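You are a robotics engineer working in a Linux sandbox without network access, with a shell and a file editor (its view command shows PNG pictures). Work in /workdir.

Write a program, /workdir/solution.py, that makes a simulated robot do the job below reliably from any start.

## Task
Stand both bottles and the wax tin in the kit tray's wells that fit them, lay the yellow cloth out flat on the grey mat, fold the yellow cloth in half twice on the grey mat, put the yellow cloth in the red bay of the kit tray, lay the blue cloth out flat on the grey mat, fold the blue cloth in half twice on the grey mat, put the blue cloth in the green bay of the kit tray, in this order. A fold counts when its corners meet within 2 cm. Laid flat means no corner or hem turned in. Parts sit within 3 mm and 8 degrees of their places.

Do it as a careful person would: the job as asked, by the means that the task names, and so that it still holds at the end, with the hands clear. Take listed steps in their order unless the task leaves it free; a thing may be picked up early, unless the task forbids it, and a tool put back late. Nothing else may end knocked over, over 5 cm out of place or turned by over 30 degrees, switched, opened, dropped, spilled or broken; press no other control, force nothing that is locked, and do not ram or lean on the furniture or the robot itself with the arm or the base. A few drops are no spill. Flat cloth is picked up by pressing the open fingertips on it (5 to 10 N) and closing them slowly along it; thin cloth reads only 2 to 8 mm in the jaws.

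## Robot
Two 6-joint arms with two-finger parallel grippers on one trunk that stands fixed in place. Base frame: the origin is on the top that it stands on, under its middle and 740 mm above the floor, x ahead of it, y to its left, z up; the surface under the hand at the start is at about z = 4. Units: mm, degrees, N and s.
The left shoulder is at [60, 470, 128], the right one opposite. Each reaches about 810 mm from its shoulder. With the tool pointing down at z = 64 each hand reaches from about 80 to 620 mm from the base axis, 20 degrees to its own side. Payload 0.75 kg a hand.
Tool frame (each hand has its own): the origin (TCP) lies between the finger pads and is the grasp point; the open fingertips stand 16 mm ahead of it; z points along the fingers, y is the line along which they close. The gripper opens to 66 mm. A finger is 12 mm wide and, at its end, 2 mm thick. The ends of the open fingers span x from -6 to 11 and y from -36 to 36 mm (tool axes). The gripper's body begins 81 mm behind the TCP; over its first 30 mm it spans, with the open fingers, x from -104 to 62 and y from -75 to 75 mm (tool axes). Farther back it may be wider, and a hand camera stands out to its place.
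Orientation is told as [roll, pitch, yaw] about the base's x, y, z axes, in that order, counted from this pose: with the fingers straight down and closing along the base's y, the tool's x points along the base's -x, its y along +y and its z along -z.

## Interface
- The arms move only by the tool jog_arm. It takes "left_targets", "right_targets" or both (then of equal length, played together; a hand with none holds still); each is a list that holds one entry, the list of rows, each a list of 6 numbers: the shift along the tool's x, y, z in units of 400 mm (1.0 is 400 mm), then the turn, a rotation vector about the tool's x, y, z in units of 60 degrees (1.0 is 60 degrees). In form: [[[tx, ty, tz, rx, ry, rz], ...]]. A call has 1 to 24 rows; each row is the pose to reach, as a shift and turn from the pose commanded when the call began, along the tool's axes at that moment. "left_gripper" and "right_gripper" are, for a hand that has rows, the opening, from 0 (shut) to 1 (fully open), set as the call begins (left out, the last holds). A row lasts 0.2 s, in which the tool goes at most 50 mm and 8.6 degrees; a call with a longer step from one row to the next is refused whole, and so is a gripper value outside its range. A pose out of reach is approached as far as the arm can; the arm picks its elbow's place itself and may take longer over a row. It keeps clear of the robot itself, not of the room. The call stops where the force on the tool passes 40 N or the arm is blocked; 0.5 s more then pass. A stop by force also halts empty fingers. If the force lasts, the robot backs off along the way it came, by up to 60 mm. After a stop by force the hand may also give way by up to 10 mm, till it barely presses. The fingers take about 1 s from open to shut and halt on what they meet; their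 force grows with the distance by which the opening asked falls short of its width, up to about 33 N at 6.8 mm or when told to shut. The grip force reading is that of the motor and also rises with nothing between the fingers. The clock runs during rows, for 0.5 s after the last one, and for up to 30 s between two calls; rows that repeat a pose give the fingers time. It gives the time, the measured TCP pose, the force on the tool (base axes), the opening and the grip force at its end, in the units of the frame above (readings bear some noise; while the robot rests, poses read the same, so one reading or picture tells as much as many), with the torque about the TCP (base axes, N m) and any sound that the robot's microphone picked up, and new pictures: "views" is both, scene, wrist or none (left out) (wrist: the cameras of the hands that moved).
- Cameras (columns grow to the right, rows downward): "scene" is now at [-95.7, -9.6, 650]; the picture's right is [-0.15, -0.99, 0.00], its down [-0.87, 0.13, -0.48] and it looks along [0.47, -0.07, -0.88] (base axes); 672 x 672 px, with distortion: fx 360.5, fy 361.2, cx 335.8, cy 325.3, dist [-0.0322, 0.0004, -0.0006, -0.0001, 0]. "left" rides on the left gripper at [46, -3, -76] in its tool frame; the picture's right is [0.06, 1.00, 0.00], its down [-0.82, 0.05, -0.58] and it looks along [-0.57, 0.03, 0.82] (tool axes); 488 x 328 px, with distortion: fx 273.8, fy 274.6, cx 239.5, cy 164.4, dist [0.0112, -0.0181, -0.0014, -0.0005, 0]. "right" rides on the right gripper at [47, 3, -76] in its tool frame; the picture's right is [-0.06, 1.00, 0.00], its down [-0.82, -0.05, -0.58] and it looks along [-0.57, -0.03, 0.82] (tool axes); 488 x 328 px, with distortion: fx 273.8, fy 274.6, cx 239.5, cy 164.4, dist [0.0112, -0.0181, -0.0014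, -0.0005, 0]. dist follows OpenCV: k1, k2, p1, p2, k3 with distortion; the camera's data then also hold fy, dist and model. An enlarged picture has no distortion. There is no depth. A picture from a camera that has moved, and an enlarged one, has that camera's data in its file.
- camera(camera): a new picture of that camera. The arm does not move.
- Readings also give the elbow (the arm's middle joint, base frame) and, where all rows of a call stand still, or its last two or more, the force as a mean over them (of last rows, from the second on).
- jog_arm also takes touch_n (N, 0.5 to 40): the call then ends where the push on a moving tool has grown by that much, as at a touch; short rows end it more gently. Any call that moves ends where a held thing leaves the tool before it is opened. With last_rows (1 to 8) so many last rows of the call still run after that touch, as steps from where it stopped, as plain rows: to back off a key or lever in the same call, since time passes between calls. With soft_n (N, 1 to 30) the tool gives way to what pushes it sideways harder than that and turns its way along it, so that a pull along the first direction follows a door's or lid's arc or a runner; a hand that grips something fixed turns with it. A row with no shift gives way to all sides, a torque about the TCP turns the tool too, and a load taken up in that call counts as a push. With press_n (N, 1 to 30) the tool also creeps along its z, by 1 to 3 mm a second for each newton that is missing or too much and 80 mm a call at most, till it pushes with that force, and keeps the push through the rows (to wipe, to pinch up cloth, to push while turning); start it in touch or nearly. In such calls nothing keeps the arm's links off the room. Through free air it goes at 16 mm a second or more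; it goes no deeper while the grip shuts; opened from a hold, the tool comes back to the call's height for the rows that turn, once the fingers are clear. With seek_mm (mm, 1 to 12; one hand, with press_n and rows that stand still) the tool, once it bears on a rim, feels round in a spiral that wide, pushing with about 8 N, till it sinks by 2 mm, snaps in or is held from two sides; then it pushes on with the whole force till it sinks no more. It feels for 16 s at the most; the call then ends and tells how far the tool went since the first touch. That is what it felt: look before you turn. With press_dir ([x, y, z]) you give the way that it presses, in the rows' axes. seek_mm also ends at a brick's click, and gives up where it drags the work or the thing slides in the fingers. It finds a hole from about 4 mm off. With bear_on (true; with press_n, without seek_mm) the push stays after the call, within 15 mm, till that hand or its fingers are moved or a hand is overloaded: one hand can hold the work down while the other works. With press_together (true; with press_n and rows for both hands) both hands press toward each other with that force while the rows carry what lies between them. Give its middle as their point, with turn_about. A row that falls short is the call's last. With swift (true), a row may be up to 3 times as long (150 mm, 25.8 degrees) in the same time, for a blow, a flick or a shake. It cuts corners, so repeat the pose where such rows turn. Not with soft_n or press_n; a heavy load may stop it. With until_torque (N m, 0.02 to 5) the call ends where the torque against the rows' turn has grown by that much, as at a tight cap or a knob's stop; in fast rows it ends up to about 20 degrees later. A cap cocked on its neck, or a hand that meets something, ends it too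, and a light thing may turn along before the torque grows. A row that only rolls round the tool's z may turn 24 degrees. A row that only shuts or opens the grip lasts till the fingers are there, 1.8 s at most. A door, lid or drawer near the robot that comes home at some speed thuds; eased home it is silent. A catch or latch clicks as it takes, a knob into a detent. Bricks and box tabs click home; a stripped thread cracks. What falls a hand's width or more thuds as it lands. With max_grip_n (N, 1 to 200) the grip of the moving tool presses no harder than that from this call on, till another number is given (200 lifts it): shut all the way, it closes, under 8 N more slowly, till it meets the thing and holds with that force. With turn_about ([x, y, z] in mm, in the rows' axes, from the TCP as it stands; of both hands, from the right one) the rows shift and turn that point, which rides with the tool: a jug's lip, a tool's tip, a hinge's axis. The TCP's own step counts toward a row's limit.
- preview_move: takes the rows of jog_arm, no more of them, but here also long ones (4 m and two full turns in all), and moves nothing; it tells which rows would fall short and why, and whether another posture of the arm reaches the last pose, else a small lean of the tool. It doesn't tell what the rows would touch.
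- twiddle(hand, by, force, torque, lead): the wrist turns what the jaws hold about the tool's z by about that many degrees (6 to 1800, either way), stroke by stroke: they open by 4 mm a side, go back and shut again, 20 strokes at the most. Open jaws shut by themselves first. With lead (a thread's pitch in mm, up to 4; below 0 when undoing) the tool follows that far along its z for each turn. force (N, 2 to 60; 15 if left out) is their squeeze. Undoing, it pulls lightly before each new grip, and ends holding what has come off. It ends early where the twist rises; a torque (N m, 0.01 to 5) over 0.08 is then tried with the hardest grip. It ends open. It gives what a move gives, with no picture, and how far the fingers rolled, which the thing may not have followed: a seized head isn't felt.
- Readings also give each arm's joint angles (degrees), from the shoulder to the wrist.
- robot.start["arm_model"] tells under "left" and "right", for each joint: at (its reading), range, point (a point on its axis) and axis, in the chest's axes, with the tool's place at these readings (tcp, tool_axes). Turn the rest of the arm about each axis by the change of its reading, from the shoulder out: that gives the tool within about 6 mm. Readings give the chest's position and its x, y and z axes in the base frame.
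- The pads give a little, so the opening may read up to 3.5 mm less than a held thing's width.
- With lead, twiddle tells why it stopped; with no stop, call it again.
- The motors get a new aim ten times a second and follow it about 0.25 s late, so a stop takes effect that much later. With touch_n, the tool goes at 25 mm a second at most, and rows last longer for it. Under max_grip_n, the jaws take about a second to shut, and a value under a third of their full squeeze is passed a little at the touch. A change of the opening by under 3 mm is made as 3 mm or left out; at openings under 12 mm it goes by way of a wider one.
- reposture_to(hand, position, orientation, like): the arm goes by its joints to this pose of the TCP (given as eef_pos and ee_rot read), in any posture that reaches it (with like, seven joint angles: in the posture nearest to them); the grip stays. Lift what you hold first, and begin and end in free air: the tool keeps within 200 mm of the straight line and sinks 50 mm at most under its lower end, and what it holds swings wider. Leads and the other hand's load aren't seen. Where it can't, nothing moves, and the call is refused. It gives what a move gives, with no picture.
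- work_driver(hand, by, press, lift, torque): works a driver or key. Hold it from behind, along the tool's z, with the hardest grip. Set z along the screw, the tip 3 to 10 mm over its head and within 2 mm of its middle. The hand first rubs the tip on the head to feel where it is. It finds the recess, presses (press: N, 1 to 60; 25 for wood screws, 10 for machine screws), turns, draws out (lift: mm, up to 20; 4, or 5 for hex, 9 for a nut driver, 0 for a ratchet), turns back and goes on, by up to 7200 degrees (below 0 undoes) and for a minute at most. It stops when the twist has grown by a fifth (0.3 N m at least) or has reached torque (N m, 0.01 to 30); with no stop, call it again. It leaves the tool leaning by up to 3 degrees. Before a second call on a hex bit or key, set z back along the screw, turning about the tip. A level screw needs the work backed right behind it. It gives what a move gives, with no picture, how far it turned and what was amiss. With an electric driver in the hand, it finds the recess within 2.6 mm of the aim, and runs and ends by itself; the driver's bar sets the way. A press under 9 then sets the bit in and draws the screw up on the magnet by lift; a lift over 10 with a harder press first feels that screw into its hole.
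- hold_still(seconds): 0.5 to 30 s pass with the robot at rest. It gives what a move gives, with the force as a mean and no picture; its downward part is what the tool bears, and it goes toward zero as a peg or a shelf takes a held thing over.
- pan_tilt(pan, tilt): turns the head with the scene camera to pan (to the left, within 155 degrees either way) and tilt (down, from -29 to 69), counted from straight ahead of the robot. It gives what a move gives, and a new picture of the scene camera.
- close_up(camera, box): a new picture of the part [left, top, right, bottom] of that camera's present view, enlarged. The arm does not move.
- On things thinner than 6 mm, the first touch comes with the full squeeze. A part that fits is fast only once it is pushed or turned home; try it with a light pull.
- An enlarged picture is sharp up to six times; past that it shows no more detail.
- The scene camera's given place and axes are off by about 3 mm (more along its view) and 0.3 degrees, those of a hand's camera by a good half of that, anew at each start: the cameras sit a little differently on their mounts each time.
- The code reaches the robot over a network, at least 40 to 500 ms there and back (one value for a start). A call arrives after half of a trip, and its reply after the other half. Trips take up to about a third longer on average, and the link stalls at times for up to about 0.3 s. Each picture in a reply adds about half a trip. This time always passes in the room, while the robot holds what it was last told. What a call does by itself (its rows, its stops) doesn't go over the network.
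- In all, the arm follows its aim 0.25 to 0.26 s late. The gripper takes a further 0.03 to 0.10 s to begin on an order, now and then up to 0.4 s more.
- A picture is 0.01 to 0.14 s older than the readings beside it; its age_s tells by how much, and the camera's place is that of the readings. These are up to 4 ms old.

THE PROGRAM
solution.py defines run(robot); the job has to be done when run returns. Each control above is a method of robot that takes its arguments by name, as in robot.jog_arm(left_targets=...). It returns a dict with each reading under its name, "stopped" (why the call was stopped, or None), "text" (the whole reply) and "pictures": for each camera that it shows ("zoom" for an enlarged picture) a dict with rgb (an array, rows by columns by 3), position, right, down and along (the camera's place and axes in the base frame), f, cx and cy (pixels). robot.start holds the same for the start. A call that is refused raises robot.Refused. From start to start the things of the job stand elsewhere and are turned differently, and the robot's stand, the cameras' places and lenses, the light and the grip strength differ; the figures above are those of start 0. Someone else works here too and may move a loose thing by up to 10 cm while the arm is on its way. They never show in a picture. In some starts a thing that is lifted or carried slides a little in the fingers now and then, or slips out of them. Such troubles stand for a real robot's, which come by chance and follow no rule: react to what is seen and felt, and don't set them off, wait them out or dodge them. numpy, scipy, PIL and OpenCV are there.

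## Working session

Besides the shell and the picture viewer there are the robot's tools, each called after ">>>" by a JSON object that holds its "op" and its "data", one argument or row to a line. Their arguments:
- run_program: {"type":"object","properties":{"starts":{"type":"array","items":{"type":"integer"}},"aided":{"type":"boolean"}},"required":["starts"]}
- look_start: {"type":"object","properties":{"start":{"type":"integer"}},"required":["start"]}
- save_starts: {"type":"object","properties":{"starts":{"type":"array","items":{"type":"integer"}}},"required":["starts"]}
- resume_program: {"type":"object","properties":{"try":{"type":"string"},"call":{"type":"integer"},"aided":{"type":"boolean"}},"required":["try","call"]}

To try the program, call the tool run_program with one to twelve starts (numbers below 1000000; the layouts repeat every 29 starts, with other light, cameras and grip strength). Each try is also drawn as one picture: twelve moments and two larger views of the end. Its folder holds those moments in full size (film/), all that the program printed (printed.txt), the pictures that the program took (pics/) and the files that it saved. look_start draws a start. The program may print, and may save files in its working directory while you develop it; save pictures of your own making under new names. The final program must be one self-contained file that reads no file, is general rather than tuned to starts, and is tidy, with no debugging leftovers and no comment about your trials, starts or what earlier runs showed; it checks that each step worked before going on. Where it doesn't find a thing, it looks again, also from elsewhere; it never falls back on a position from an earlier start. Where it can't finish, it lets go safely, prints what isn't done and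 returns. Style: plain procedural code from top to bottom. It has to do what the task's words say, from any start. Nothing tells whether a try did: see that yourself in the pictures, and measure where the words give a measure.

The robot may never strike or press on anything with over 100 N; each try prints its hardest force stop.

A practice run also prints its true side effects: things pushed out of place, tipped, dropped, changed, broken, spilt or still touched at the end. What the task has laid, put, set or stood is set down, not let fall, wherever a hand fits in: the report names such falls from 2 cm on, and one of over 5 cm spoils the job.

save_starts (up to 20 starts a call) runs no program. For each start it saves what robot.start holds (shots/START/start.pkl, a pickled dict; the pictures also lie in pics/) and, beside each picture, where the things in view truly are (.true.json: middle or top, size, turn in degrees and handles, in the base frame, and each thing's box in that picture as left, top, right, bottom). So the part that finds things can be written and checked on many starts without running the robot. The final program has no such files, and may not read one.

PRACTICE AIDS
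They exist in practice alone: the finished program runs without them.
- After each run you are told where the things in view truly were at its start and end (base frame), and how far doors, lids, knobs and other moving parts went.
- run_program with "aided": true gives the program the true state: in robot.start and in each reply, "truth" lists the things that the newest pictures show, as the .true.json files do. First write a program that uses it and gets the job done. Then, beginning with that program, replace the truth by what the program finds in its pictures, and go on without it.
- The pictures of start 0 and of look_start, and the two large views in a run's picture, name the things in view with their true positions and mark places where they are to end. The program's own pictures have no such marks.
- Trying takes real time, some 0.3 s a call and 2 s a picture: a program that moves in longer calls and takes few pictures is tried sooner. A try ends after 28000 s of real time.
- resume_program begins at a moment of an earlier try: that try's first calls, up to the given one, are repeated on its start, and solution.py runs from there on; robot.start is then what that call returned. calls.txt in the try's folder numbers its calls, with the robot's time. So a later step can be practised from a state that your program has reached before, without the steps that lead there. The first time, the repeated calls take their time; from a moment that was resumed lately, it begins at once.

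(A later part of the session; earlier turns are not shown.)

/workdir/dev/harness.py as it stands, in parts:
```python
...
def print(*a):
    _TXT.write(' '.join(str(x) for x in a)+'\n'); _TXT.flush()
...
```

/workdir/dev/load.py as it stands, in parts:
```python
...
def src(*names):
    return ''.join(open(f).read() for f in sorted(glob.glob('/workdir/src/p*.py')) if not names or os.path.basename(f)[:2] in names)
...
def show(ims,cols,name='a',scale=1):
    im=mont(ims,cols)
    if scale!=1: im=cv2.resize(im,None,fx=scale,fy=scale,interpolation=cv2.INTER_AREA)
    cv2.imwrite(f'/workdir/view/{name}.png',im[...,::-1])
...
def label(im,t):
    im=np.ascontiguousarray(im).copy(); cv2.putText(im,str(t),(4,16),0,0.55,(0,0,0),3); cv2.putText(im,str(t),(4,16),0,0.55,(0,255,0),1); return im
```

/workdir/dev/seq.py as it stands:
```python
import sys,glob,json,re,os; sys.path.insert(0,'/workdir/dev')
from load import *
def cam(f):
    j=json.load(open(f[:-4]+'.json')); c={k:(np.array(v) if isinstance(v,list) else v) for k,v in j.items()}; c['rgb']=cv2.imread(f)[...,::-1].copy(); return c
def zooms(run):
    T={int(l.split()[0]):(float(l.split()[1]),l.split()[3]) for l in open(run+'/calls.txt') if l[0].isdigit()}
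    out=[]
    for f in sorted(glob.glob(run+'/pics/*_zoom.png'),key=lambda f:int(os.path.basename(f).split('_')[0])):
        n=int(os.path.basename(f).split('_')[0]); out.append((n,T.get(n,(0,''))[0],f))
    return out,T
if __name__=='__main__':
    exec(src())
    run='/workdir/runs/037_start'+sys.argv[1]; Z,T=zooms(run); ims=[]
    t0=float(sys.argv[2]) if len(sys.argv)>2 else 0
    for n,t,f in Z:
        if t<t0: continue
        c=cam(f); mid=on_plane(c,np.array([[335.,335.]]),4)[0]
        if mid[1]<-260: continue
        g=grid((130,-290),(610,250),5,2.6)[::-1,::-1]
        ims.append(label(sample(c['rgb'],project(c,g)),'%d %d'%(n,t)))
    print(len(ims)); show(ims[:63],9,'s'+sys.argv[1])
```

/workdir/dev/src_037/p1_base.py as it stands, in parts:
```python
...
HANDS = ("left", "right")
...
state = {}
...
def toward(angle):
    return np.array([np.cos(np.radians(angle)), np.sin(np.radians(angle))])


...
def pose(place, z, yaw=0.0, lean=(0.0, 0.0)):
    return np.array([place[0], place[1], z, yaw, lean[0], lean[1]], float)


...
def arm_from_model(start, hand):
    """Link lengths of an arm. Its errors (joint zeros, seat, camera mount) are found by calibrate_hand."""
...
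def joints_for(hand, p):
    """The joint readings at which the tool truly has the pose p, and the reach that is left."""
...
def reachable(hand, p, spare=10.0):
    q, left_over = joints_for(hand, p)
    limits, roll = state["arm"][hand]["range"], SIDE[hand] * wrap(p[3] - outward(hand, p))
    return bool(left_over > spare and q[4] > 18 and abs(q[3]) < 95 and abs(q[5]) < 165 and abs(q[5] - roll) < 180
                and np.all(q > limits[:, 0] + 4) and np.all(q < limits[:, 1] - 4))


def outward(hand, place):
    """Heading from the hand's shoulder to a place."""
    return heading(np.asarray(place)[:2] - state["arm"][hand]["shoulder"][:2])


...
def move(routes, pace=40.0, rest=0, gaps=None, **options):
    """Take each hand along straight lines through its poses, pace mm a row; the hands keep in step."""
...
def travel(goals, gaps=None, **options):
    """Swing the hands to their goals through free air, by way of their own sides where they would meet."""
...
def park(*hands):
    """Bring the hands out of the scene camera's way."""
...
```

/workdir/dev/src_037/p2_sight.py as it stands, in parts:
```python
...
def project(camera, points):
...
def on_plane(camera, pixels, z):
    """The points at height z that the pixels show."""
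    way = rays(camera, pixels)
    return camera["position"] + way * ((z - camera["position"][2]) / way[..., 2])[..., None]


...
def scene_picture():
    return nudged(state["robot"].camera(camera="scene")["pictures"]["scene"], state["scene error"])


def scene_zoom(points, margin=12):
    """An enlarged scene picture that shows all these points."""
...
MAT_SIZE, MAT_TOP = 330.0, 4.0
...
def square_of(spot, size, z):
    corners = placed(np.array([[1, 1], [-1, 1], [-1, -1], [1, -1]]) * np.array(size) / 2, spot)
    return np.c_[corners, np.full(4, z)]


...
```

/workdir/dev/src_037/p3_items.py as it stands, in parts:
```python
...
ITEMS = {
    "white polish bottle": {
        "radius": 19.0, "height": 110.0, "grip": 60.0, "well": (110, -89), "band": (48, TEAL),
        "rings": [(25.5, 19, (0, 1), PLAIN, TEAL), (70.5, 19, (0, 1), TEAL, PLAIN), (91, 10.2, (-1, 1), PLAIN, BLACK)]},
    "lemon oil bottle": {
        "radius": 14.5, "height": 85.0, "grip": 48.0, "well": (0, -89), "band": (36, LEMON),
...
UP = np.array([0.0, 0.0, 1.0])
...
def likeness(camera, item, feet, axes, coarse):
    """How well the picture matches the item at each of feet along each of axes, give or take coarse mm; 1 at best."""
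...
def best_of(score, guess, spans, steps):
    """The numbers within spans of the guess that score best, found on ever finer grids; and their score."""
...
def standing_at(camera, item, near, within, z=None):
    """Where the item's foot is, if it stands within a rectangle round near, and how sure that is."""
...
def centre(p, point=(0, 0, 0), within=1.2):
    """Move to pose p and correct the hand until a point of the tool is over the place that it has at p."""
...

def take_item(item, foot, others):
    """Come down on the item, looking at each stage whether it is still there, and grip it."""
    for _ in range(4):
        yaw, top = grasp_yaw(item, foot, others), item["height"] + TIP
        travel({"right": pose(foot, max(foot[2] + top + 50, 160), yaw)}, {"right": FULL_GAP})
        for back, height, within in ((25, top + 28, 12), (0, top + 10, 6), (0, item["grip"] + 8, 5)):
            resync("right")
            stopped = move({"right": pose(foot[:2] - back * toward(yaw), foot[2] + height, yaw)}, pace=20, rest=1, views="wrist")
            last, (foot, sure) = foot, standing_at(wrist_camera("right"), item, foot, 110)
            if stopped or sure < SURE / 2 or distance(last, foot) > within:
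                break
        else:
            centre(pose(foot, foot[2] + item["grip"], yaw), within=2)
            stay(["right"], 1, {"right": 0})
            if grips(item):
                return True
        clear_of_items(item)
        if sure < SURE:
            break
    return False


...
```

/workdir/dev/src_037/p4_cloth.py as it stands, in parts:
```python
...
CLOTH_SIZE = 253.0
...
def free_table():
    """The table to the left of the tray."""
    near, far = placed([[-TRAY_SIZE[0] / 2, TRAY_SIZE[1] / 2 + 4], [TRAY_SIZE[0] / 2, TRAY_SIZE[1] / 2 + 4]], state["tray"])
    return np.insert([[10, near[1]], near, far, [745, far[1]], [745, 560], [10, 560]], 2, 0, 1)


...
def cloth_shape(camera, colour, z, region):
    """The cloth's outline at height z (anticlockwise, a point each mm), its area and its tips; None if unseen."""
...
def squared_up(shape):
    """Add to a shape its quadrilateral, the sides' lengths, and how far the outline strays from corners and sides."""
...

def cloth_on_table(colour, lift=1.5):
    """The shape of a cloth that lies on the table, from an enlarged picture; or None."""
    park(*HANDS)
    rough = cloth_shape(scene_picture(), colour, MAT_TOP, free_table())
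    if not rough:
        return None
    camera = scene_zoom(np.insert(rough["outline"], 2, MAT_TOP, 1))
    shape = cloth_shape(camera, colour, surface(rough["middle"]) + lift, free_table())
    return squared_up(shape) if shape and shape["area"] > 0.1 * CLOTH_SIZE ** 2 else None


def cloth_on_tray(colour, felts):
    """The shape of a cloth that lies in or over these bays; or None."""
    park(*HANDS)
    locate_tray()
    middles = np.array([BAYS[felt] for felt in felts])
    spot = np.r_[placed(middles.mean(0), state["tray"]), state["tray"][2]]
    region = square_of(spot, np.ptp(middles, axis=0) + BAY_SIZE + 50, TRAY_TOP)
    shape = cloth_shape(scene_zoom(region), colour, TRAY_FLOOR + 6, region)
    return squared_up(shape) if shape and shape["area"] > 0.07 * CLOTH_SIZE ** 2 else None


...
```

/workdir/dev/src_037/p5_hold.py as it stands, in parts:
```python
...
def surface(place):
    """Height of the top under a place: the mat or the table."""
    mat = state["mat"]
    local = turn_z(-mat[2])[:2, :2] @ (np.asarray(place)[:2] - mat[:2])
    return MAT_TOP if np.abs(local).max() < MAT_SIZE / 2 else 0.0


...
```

View /workdir/view/s206.png

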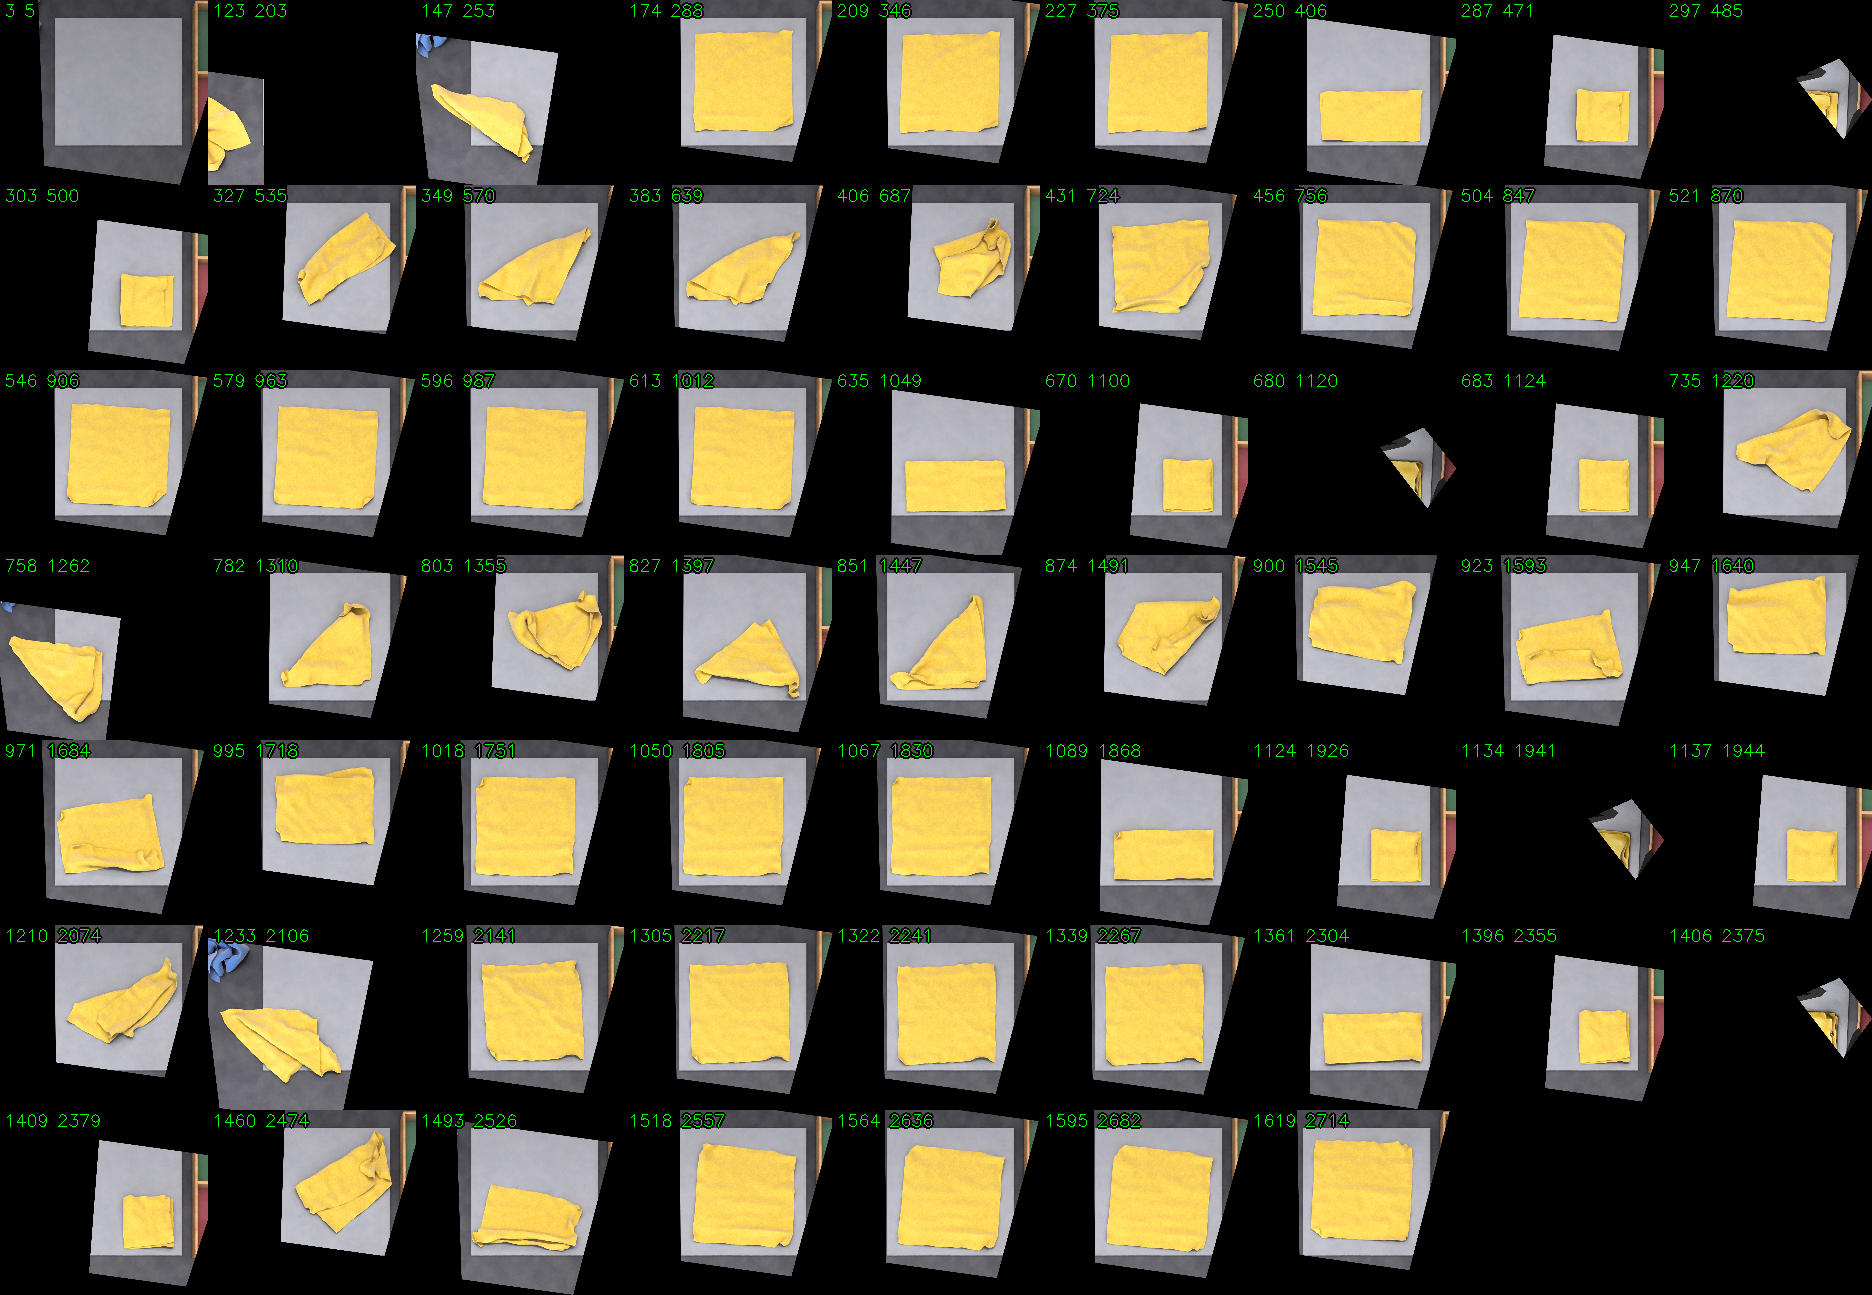

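View /workdir/view/s207.png

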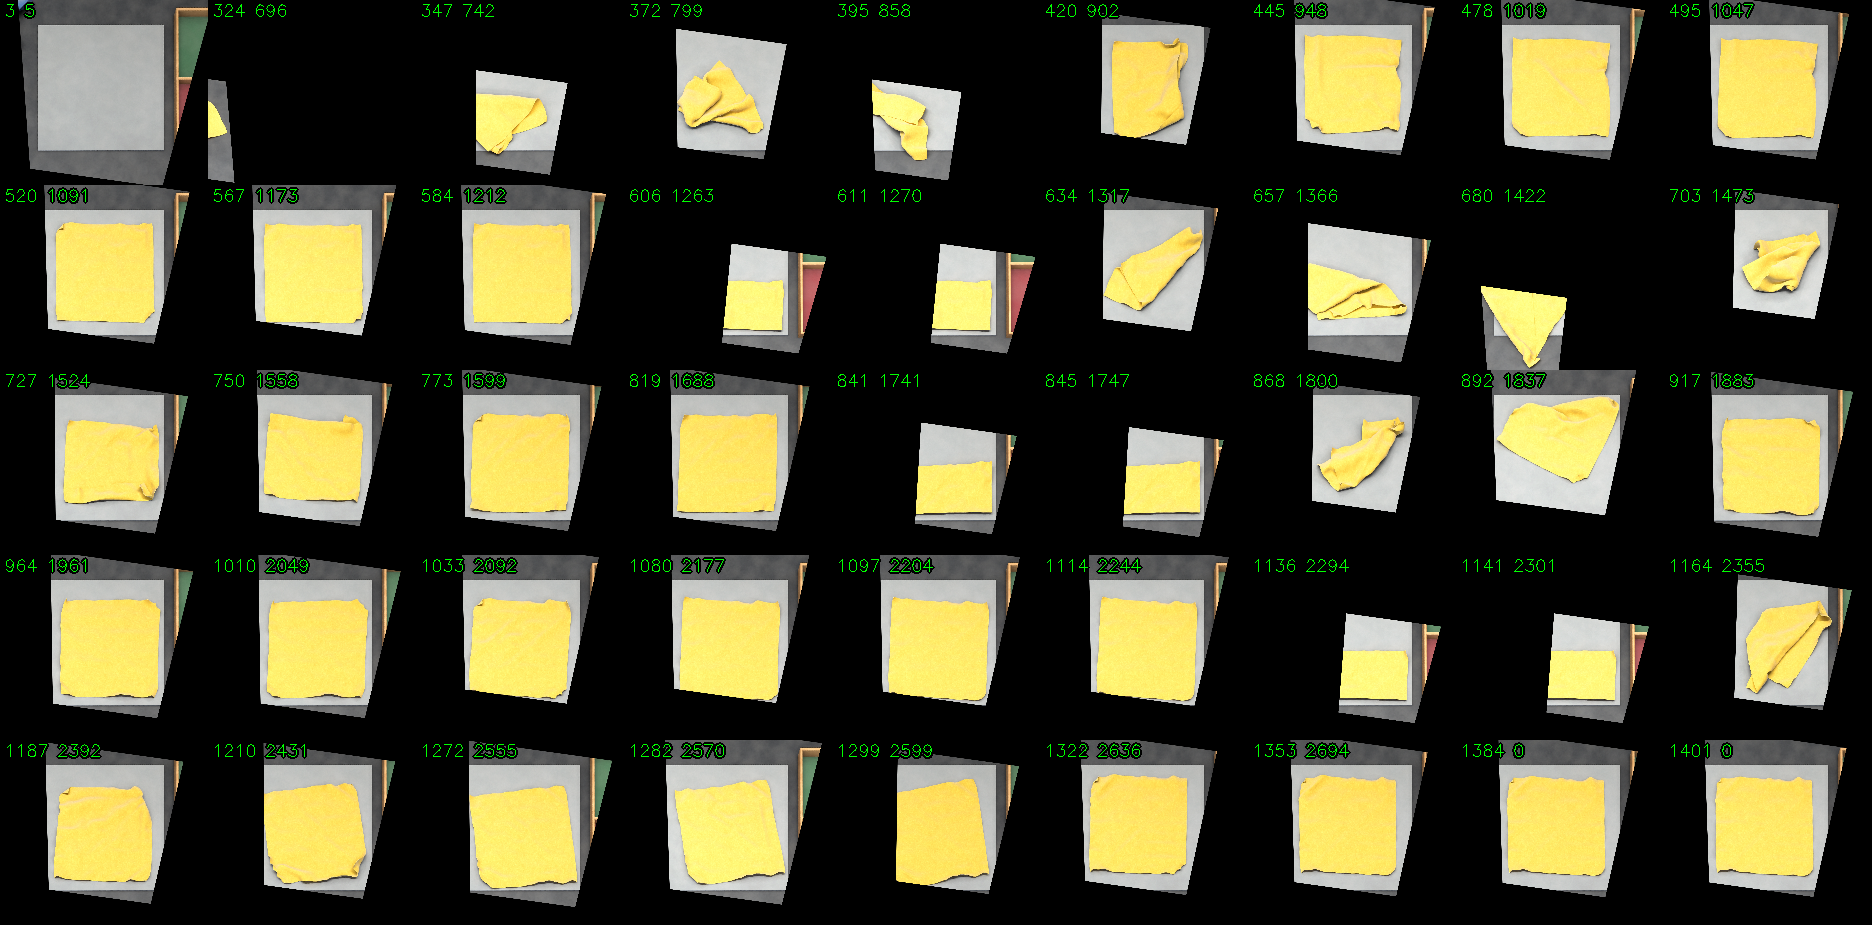

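View /workdir/view/a.png

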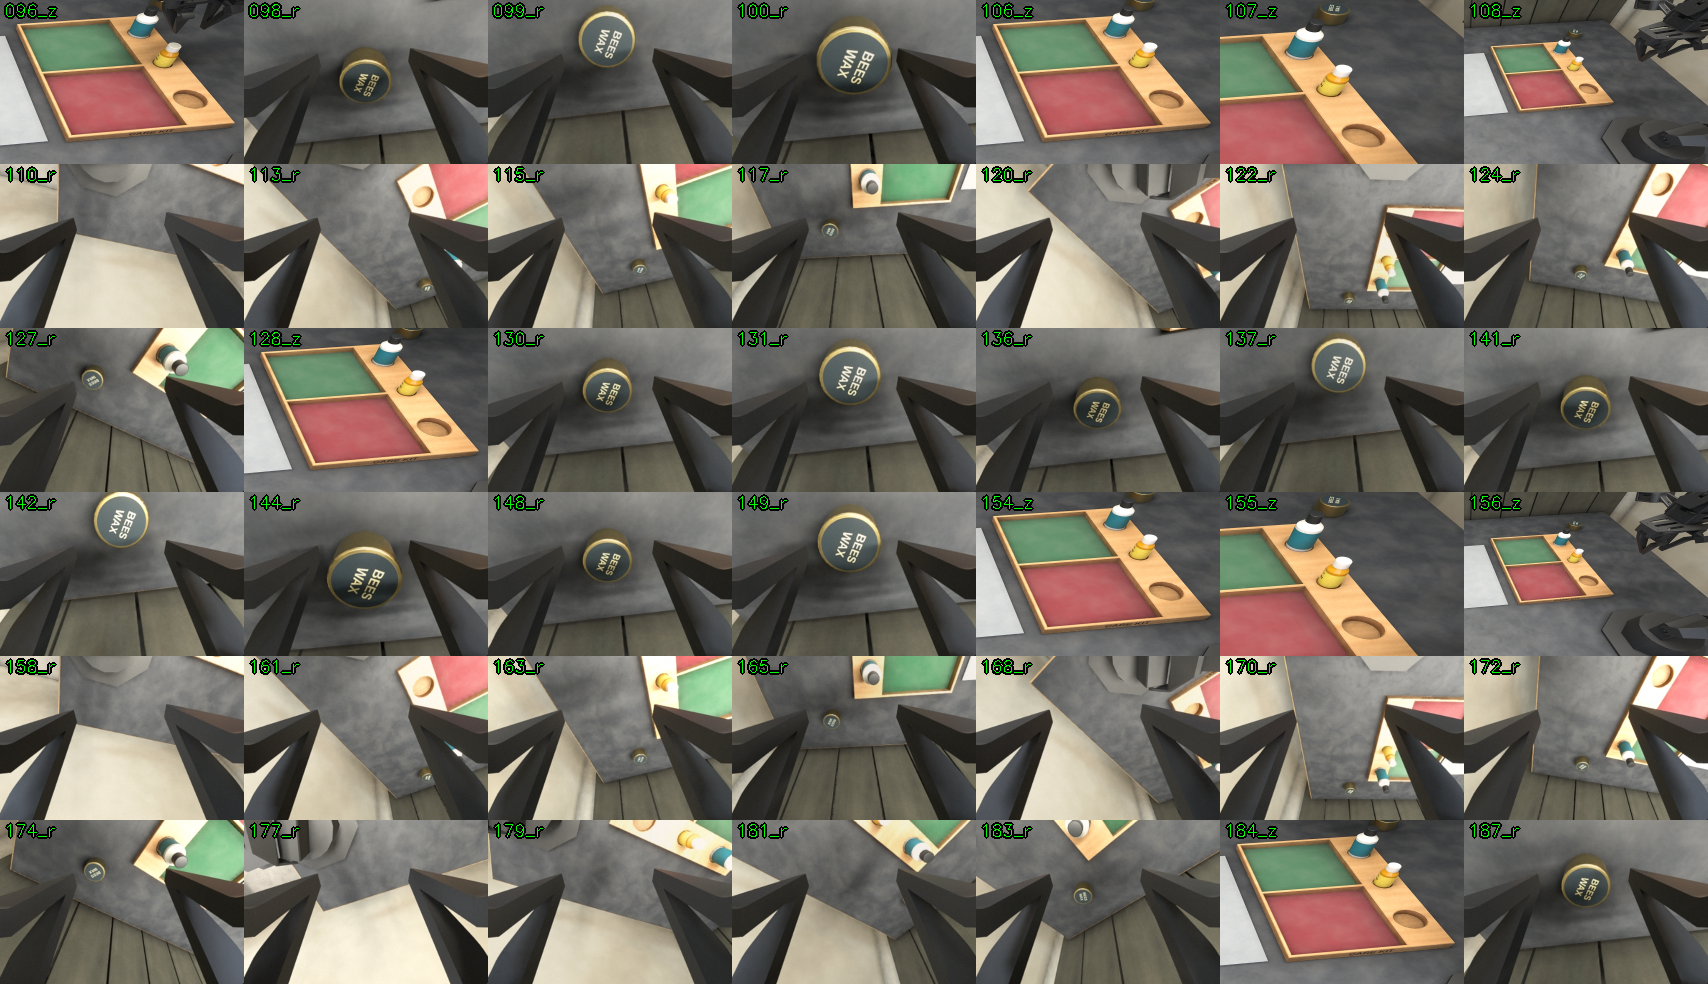

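```bash
cd /workdir; cat > /tmp/m3.py <<'E'
import sys; sys.path.insert(0,'/workdir/dev')
from seq import *
exec(src())
state['tray']=np.array([405,-330,0.])
run='/workdir/runs/037_start207/pics/'; it=ITEMS['wax tin']; ims=[]
for n in (98,99,100,130,131,136,137,141,142,144,148,149,187,188,189):
    f=run+'%03d_right.png'%n
    if not os.path.exists(f): continue
    c=cam(f); foot,sure=standing_at(c,it,(640,-520),110); print(n,c['position'],c['along'],foot,round(sure,2))
    o=c['rgb'].copy(); ring=foot+np.c_[22*toward(np.arange(0,360,10)).T,np.full(36,34)]
    for p in project(c,ring): cv2.circle(o,tuple(int(v) for v in p),1,(255,0,255),-1)
    ims.append(label(o[:260,110:370],n))
show(ims,7,'a')
E
python3 /tmp/m3.py; sed -n 94,150p runs/037_start207/calls.txt | tr '\n' ';'; grep -n "right_elbow\|STOP" runs/035_start91/log.txt | head -3; grep -n "take_item" runs/035_start91/log.txt | tail -12 | cut -c1-200
```

```text
98 [ 575.8 -513.6  141. ] [ 0.51 -0.14 -0.85] [ 643.44 -530.      0.  ] 0.54
99 [ 601.5 -516.1  151.4] [ 0.57 -0.14 -0.81] [ 643.12 -527.5     0.  ] 0.68
100 [ 601.8 -517.1  106.6] [ 0.52 -0.14 -0.84] [ 675.94 -513.44    0.  ] 0.24
130 [ 582.8 -513.   154.7] [ 0.55 -0.14 -0.82] [ 643.75 -529.06    0.  ] 0.57
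131 [ 601.2 -514.7  132.4] [ 0.54 -0.14 -0.83] [ 637.19 -525.94    0.  ] 0.39
136 [ 569.4 -512.3  151.5] [ 0.52 -0.14 -0.84] [ 643.75 -530.31    0.  ] 0.55
137 [ 600.8 -515.5  155.7] [ 0.57 -0.14 -0.81] [ 642.5  -527.19    0.  ] 0.64
141 [ 574.9 -514.   146.9] [ 0.51 -0.13 -0.85] [ 644.69 -530.31    0.  ] 0.65
142 [ 603.2 -517.3  156.3] [ 0.59 -0.15 -0.79] [ 638.75 -525.62    0.  ] 0.61
144 [ 595.7 -515.1  107.3] [ 0.5  -0.14 -0.85] [ 645.31 -528.12    0.  ] 0.56
148 [ 580.4 -512.2  153. ] [ 0.53 -0.14 -0.84] [ 643.44 -529.38    0.  ] 0.56
149 [ 601.1 -514.3  127.3] [ 0.53 -0.14 -0.84] [ 688.75 -504.69    0.  ] 0.18
187 [ 580.2 -515.2  154.4] [ 0.54 -0.14 -0.83] [ 643.75 -529.38    0.  ] 0.57
188 [ 600.8 -517.   127. ] [ 0.53 -0.14 -0.84] [ 679.69 -509.69    0.  ] 0.19
94 200.3 s jog_arm;95 201.5 s jog_arm;96 204.9 s jog_arm;97 206.0 s jog_arm;98 209.0 s jog_arm;99 210.2 s jog_arm;100 213.5 s jog_arm;101 214.8 s jog_arm;102 215.9 s close_up;103 219.0 s jog_arm;104 221.2 s jog_arm;105 223.0 s jog_arm;106 224.7 s jog_arm;107 226.0 s jog_arm;108 227.3 s jog_arm;109 229.3 s jog_arm;110 231.4 s jog_arm;111 233.0 s jog_arm;112 234.8 s jog_arm;113 236.1 s jog_arm;114 237.8 s jog_arm;115 239.7 s jog_arm;116 241.7 s jog_arm;117 243.4 s jog_arm;118 245.0 s jog_arm;119 246.4 s jog_arm;120 248.3 s jog_arm;121 250.2 s jog_arm;122 252.0 s jog_arm;123 253.6 s jog_arm;124 257.4 s jog_arm;125 257.9 s close_up;126 258.7 s close_up;127 259.6 s close_up;128 264.2 s jog_arm;129 265.4 s jog_arm;130 268.7 s jog_arm;131 269.9 s jog_arm;132 272.4 s jog_arm;133 273.6 s jog_arm;134 276.6 s jog_arm;135 277.8 s jog_arm;136 284.4 s jog_arm;137 285.5 s jog_arm;138 288.9 s jog_arm;139 290.0 s jog_arm;140 293.0 s jog_arm;141 294.2 s jog_arm;142 297.5 s jog_arm;143 298.6 s jog_arm;144 305.2 s jog_arm;145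 306.4 s jog_arm;146 309.7 s jog_arm;147 310.9 s jog_arm;148 313.4 s jog_arm;149 314.6 s jog_arm;150 317.5 s jog_arm;101:#101 stand_items>stand_item>clear_of_items>stay  t=190.2 w=1 |r n2 [ 304.  -413.3   40.4   13.3   -3.2   -0.6] F[1.2, -0.4, -2.9] g58.6/0.0 STOP stopped in row 1 (right hand): the force on the tool passed its limit at 40 N (the readings are from after the stop); th
60:#60 stand_items>stand_item>take_item>stay  t=127.0 w=2 |r n1 [ 205.  -547.6   47.   -27.9   -0.4    0.2] F[4.4, -2.0, 7.0] g27.5/32.9
75:#75 stand_items>stand_item>take_item>travel  t=151.1 w=2 |r n10 [ 618.9 -517.2  141.1   -4.7   -0.9    0. ] F[5.5, -1.1, 0.9] g65.9/0.0
76:#76 stand_items>stand_item>take_item>move  t=153.0 w=2 right:15 |r n5 [ 613.5 -517.2   62.4   -4.8   -2.8    0.3] F[3.0, -0.7, -3.8] g65.9/0.1
77:#77 stand_item>take_item>clear_of_items>stay  t=154.6 w=1 |r n2 [ 614.  -517.2   63.3   -4.8   -2.6    0.2] F[3.7, 0.3, -4.4] g65.9/0.1
78:#78 stand_item>take_item>clear_of_items>move  t=156.4 w=1 |r n5 [ 606.1 -516.1  169.2   -5.    -0.8    0. ] F[18.2, -1.1, 2.4] g65.9/0.1
79:#79 stand_items>stand_item>take_item>travel  t=157.6 w=1 |r n1 [ 582.6 -523.6  160.    -6.     0.3    0.1] F[5.3, 0.7, -2.5] g65.9/0.2
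80:#80 stand_items>stand_item>take_item>move  t=159.7 w=2 right:16 |r n6 [ 562.6 -521.6   83.5   -5.9    1.3   -0. ] F[17.4, -1.8, -0.1] g65.9/0.0
81:#81 stand_items>stand_item>take_item>move  t=161.5 w=2 right:17 |r n3 [ 582.2 -523.9   70.2   -5.9    1.3   -0. ] F[-16.6, 1.6, -1.9] g65.9/0.2
82:#82 stand_items>stand_item>take_item>move  t=163.2 w=2 right:18 |r n3 [ 584.1 -524.7   47.    -5.9    0.1   -0.3] F[-3.3, 0.7, 1.5] g65.9/0.1
83:#83 stand_item>take_item>centre>move  t=164.5 w=2 |r n1 [ 585.1 -523.6   38.6   -6.    -0.1    0. ] F[3.0, 0.2, 3.8] g65.9/0.1
84:#84 stand_item>take_item>centre>move  t=165.6 w=1 |r n1 [ 582.9 -523.3   31.4   -5.9   -0.2    0. ] F[7.2, -1.5, 2.2] g65.9/0.1
85:#85 stand_items>stand_item>take_item>stay  t=167.5 w=3 |r n1 [ 582.4 -523.2   30.8   -5.8   -0.3    0. ] F[-4.2, -0.7, -0.3] g48.3/33.0
```

View /workdir/view/a.png

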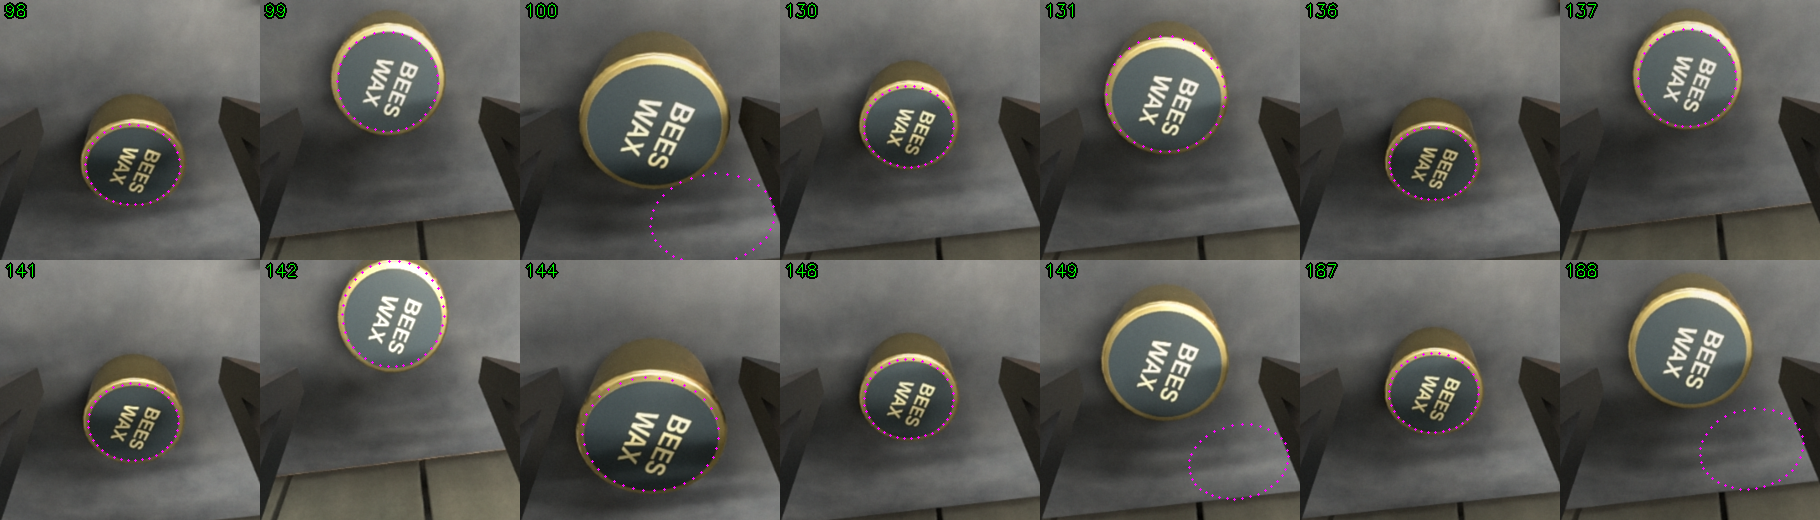

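```bash
cd /workdir; cat > /tmp/m4.py <<'E'
import sys,time; sys.path.insert(0,'/workdir/dev')
from seq import *
exec(src())
state['tray']=np.array([405,-330,0.])
run='/workdir/runs/037_start207/pics/'; it=ITEMS['wax tin']
for n in (98,99,100,130,131,136,137,141,142,144,148,149,187,188):
    c=cam(run+'%03d_right.png'%n); near=np.array([644.,-529,0]); t=time.time()
    a=best_of(lambda f,co:likeness(c,it,np.insert(f,2,0,1),UP,co),near[:2],(9,9),(1.2,1.2))
    b=best_of(lambda f,co:likeness(c,it,f,UP,co),near,(12,9,9),(1.5,1.5,3))
    print(n,a[0],round(a[1],2),'|',b[0],round(b[1],2),round(time.time()-t,2))
E
python3 /tmp/m4.py
```

```text
98 [ 643.4  -530.05] 0.51 | [ 645.5  -530.31   -3.38] 0.71 0.06
99 [ 643.1 -527.5] 0.66 | [ 643.06 -527.5     0.38] 0.66 0.07
100 [ 636.2  -522.85] 0.2 | [ 640.44 -526.75  -10.5 ] 0.63 0.07
130 [ 643.55 -529.  ] 0.54 | [ 645.31 -529.56   -3.75] 0.71 0.06
131 [ 637.1 -526. ] 0.38 | [ 641.56 -527.31   -7.88] 0.69 0.06
136 [ 643.7 -530.5] 0.53 | [ 646.06 -530.88   -3.75] 0.69 0.07
137 [ 642.35 -527.05] 0.61 | [ 639.31 -525.81    4.5 ] 0.59 0.08
141 [ 644.75 -530.2 ] 0.62 | [ 646.25 -530.5    -2.62] 0.73 0.08
142 [ 638.75 -525.55] 0.57 | [ 638.56 -525.44    1.12] 0.61 0.08
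144 [ 645.5  -528.25] 0.52 | [ 646.44 -528.44   -1.5 ] 0.68 0.07
148 [ 643.4  -529.45] 0.53 | [ 645.12 -529.75   -3.38] 0.71 0.08
149 [ 634.7 -526.6] 0.25 | [ 640.62 -526.94   -9.  ] 0.69 0.08
187 [ 643.7  -529.45] 0.54 | [ 645.5  -529.75   -3.38] 0.7 0.07
188 [ 632.75 -521.95] 0.17 | [ 633.5  -525.25   -9.38] 0.61 0.07
```

```bash
cd /workdir; python3 - <<'E'
p='src/p3_items.py'; s=open(p).read()
def rep(a,b):
    global s
    assert s.count(a)==1,a
    s=s.replace(a,b)
rep('''def take_item(item, foot, others):
''','''def at_ease(place, z, yaw):
    """The right hand's pose with its fingers down, leaning a little only where the arm would be stretched out."""
    ways = [pose(place, z, yaw, lean * toward(yaw)) for lean in range(0, 15, 2)]
    return next((p for p in ways if reachable("right", p, 24)), ways[0])


def take_item(item, foot, others):
''')
rep('travel({"right": pose(foot, max(foot[2] + top + 50, 160), yaw)}','travel({"right": at_ease(foot, max(foot[2] + top + 50, 160), yaw)}')
rep('move({"right": pose(foot[:2] - back * toward(yaw), foot[2] + height, yaw)}','move({"right": at_ease(foot[:2] - back * toward(yaw), foot[2] + height, yaw)}')
rep('centre(pose(foot, foot[2] + item["grip"], yaw), within=2)','centre(at_ease(foot, foot[2] + item["grip"], yaw), within=2)')
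open(p,'w').write(s)

p='src/p4_cloth.py'; s=open(p).read()
a=s.index('def cloth_on_table'); b=s.index('def cloth_on_tray')
s=s[:a]+'''def cloth_on_table(colour, lift=1.5):
    """The shape of a cloth that lies on the table, from an enlarged picture that shows all of it; or None.

    In the wide picture a bright cloth may be washed out, in part or altogether.
    """
    park(*HANDS)
    shape = cloth_shape(scene_picture(), colour, MAT_TOP, free_table())
    points = np.insert(shape["outline"], 2, MAT_TOP, 1) if shape else square_of(state["mat"], (MAT_SIZE, MAT_SIZE), MAT_TOP)
    for margin in (12, 30, 12, 30):
        camera = scene_zoom(points, margin)
        shape = cloth_shape(camera, colour, surface(points.mean(0)) + lift, free_table())
        if not shape:
            return None
        points = np.insert(shape["outline"], 2, MAT_TOP, 1)
        half = np.array(camera["rgb"].shape[1::-1]) / 2
        if margin < 30 and np.all(np.abs(project(camera, points) - half) < half - 14):
            break
    return squared_up(shape) if shape["area"] > 0.1 * CLOTH_SIZE ** 2 else None


'''+s[b:]
open(p,'w').write(s)
E
cat > /tmp/r.py <<'E'
import sys; sys.path.insert(0,'/workdir/dev')
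from seq import *
exec(src())
st=pickle.load(open('/workdir/shots/4/start.pkl','rb')); state['arm']={h:arm_from_model(st,h) for h in HANDS}
for foot,hs in (((645,-528),(160,78,60,44,36)),((642,-429),(160,129,111,56,48)),((583,-598),(176,154,136,68,60)),((180,-535),(176,60)),((129,-585),(176,60))):
    yaw=outward('right',foot)
    print(foot,[(z,round(joints_for('right',pose(foot,z,yaw))[1]),round(np.hypot(*at_ease(foot,z,yaw)[4:]))) for z in hs])
# how often were zooms cut off
for s in range(200,212):
    Z,T=zooms(f'/workdir/runs/037_start{s}'); cut=tot=0
    for n,t,f in Z[6::2]:
        c=cam(f)
        if c['rgb'].shape[0]!=672 or on_plane(c,np.array([[335.,335.]]),4)[0][1]<-240: continue
        im=c['rgb'][::4,::4].astype(int); y=(im[...,0]>im[...,2]+60)&(im[...,1]>im[...,2]+60)&(im[...,1]>0.8*im[...,0]); 
        if y.sum()<1500: continue
        tot+=1; cut+=(y[0].sum()+y[-1].sum()+y[:,0].sum())>6
    print(s,'cut',cut,'of',tot,end='; ')
E
python3 /tmp/r.py
```

```text
(645, -528) [(160, -26, 0), (78, -1, 8), (60, 3, 8), (44, 7, 6), (36, 8, 6)]
(642, -429) [(160, -22, 14), (129, -11, 12), (111, -6, 10), (56, 9, 6), (48, 10, 6)]
(583, -598) [(176, 13, 4), (154, 22, 2), (136, 29, 0), (68, 50, 0), (60, 52, 0)]
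(180, -535) [(176, 323, 0), (60, 416, 0)]
(129, -585) [(176, 324, 0), (60, 418, 0)]
200 cut 0 of 24; 201 cut 12 of 20; 202 cut 0 of 6; 203 cut 0 of 26; 204 cut 18 of 20; 205 cut 0 of 23; 206 cut 0 of 30; 207 cut 8 of 22; 208 cut 0 of 6; 209 cut 17 of 20; 210 cut 0 of 20; 211 cut 0 of 6; 
```

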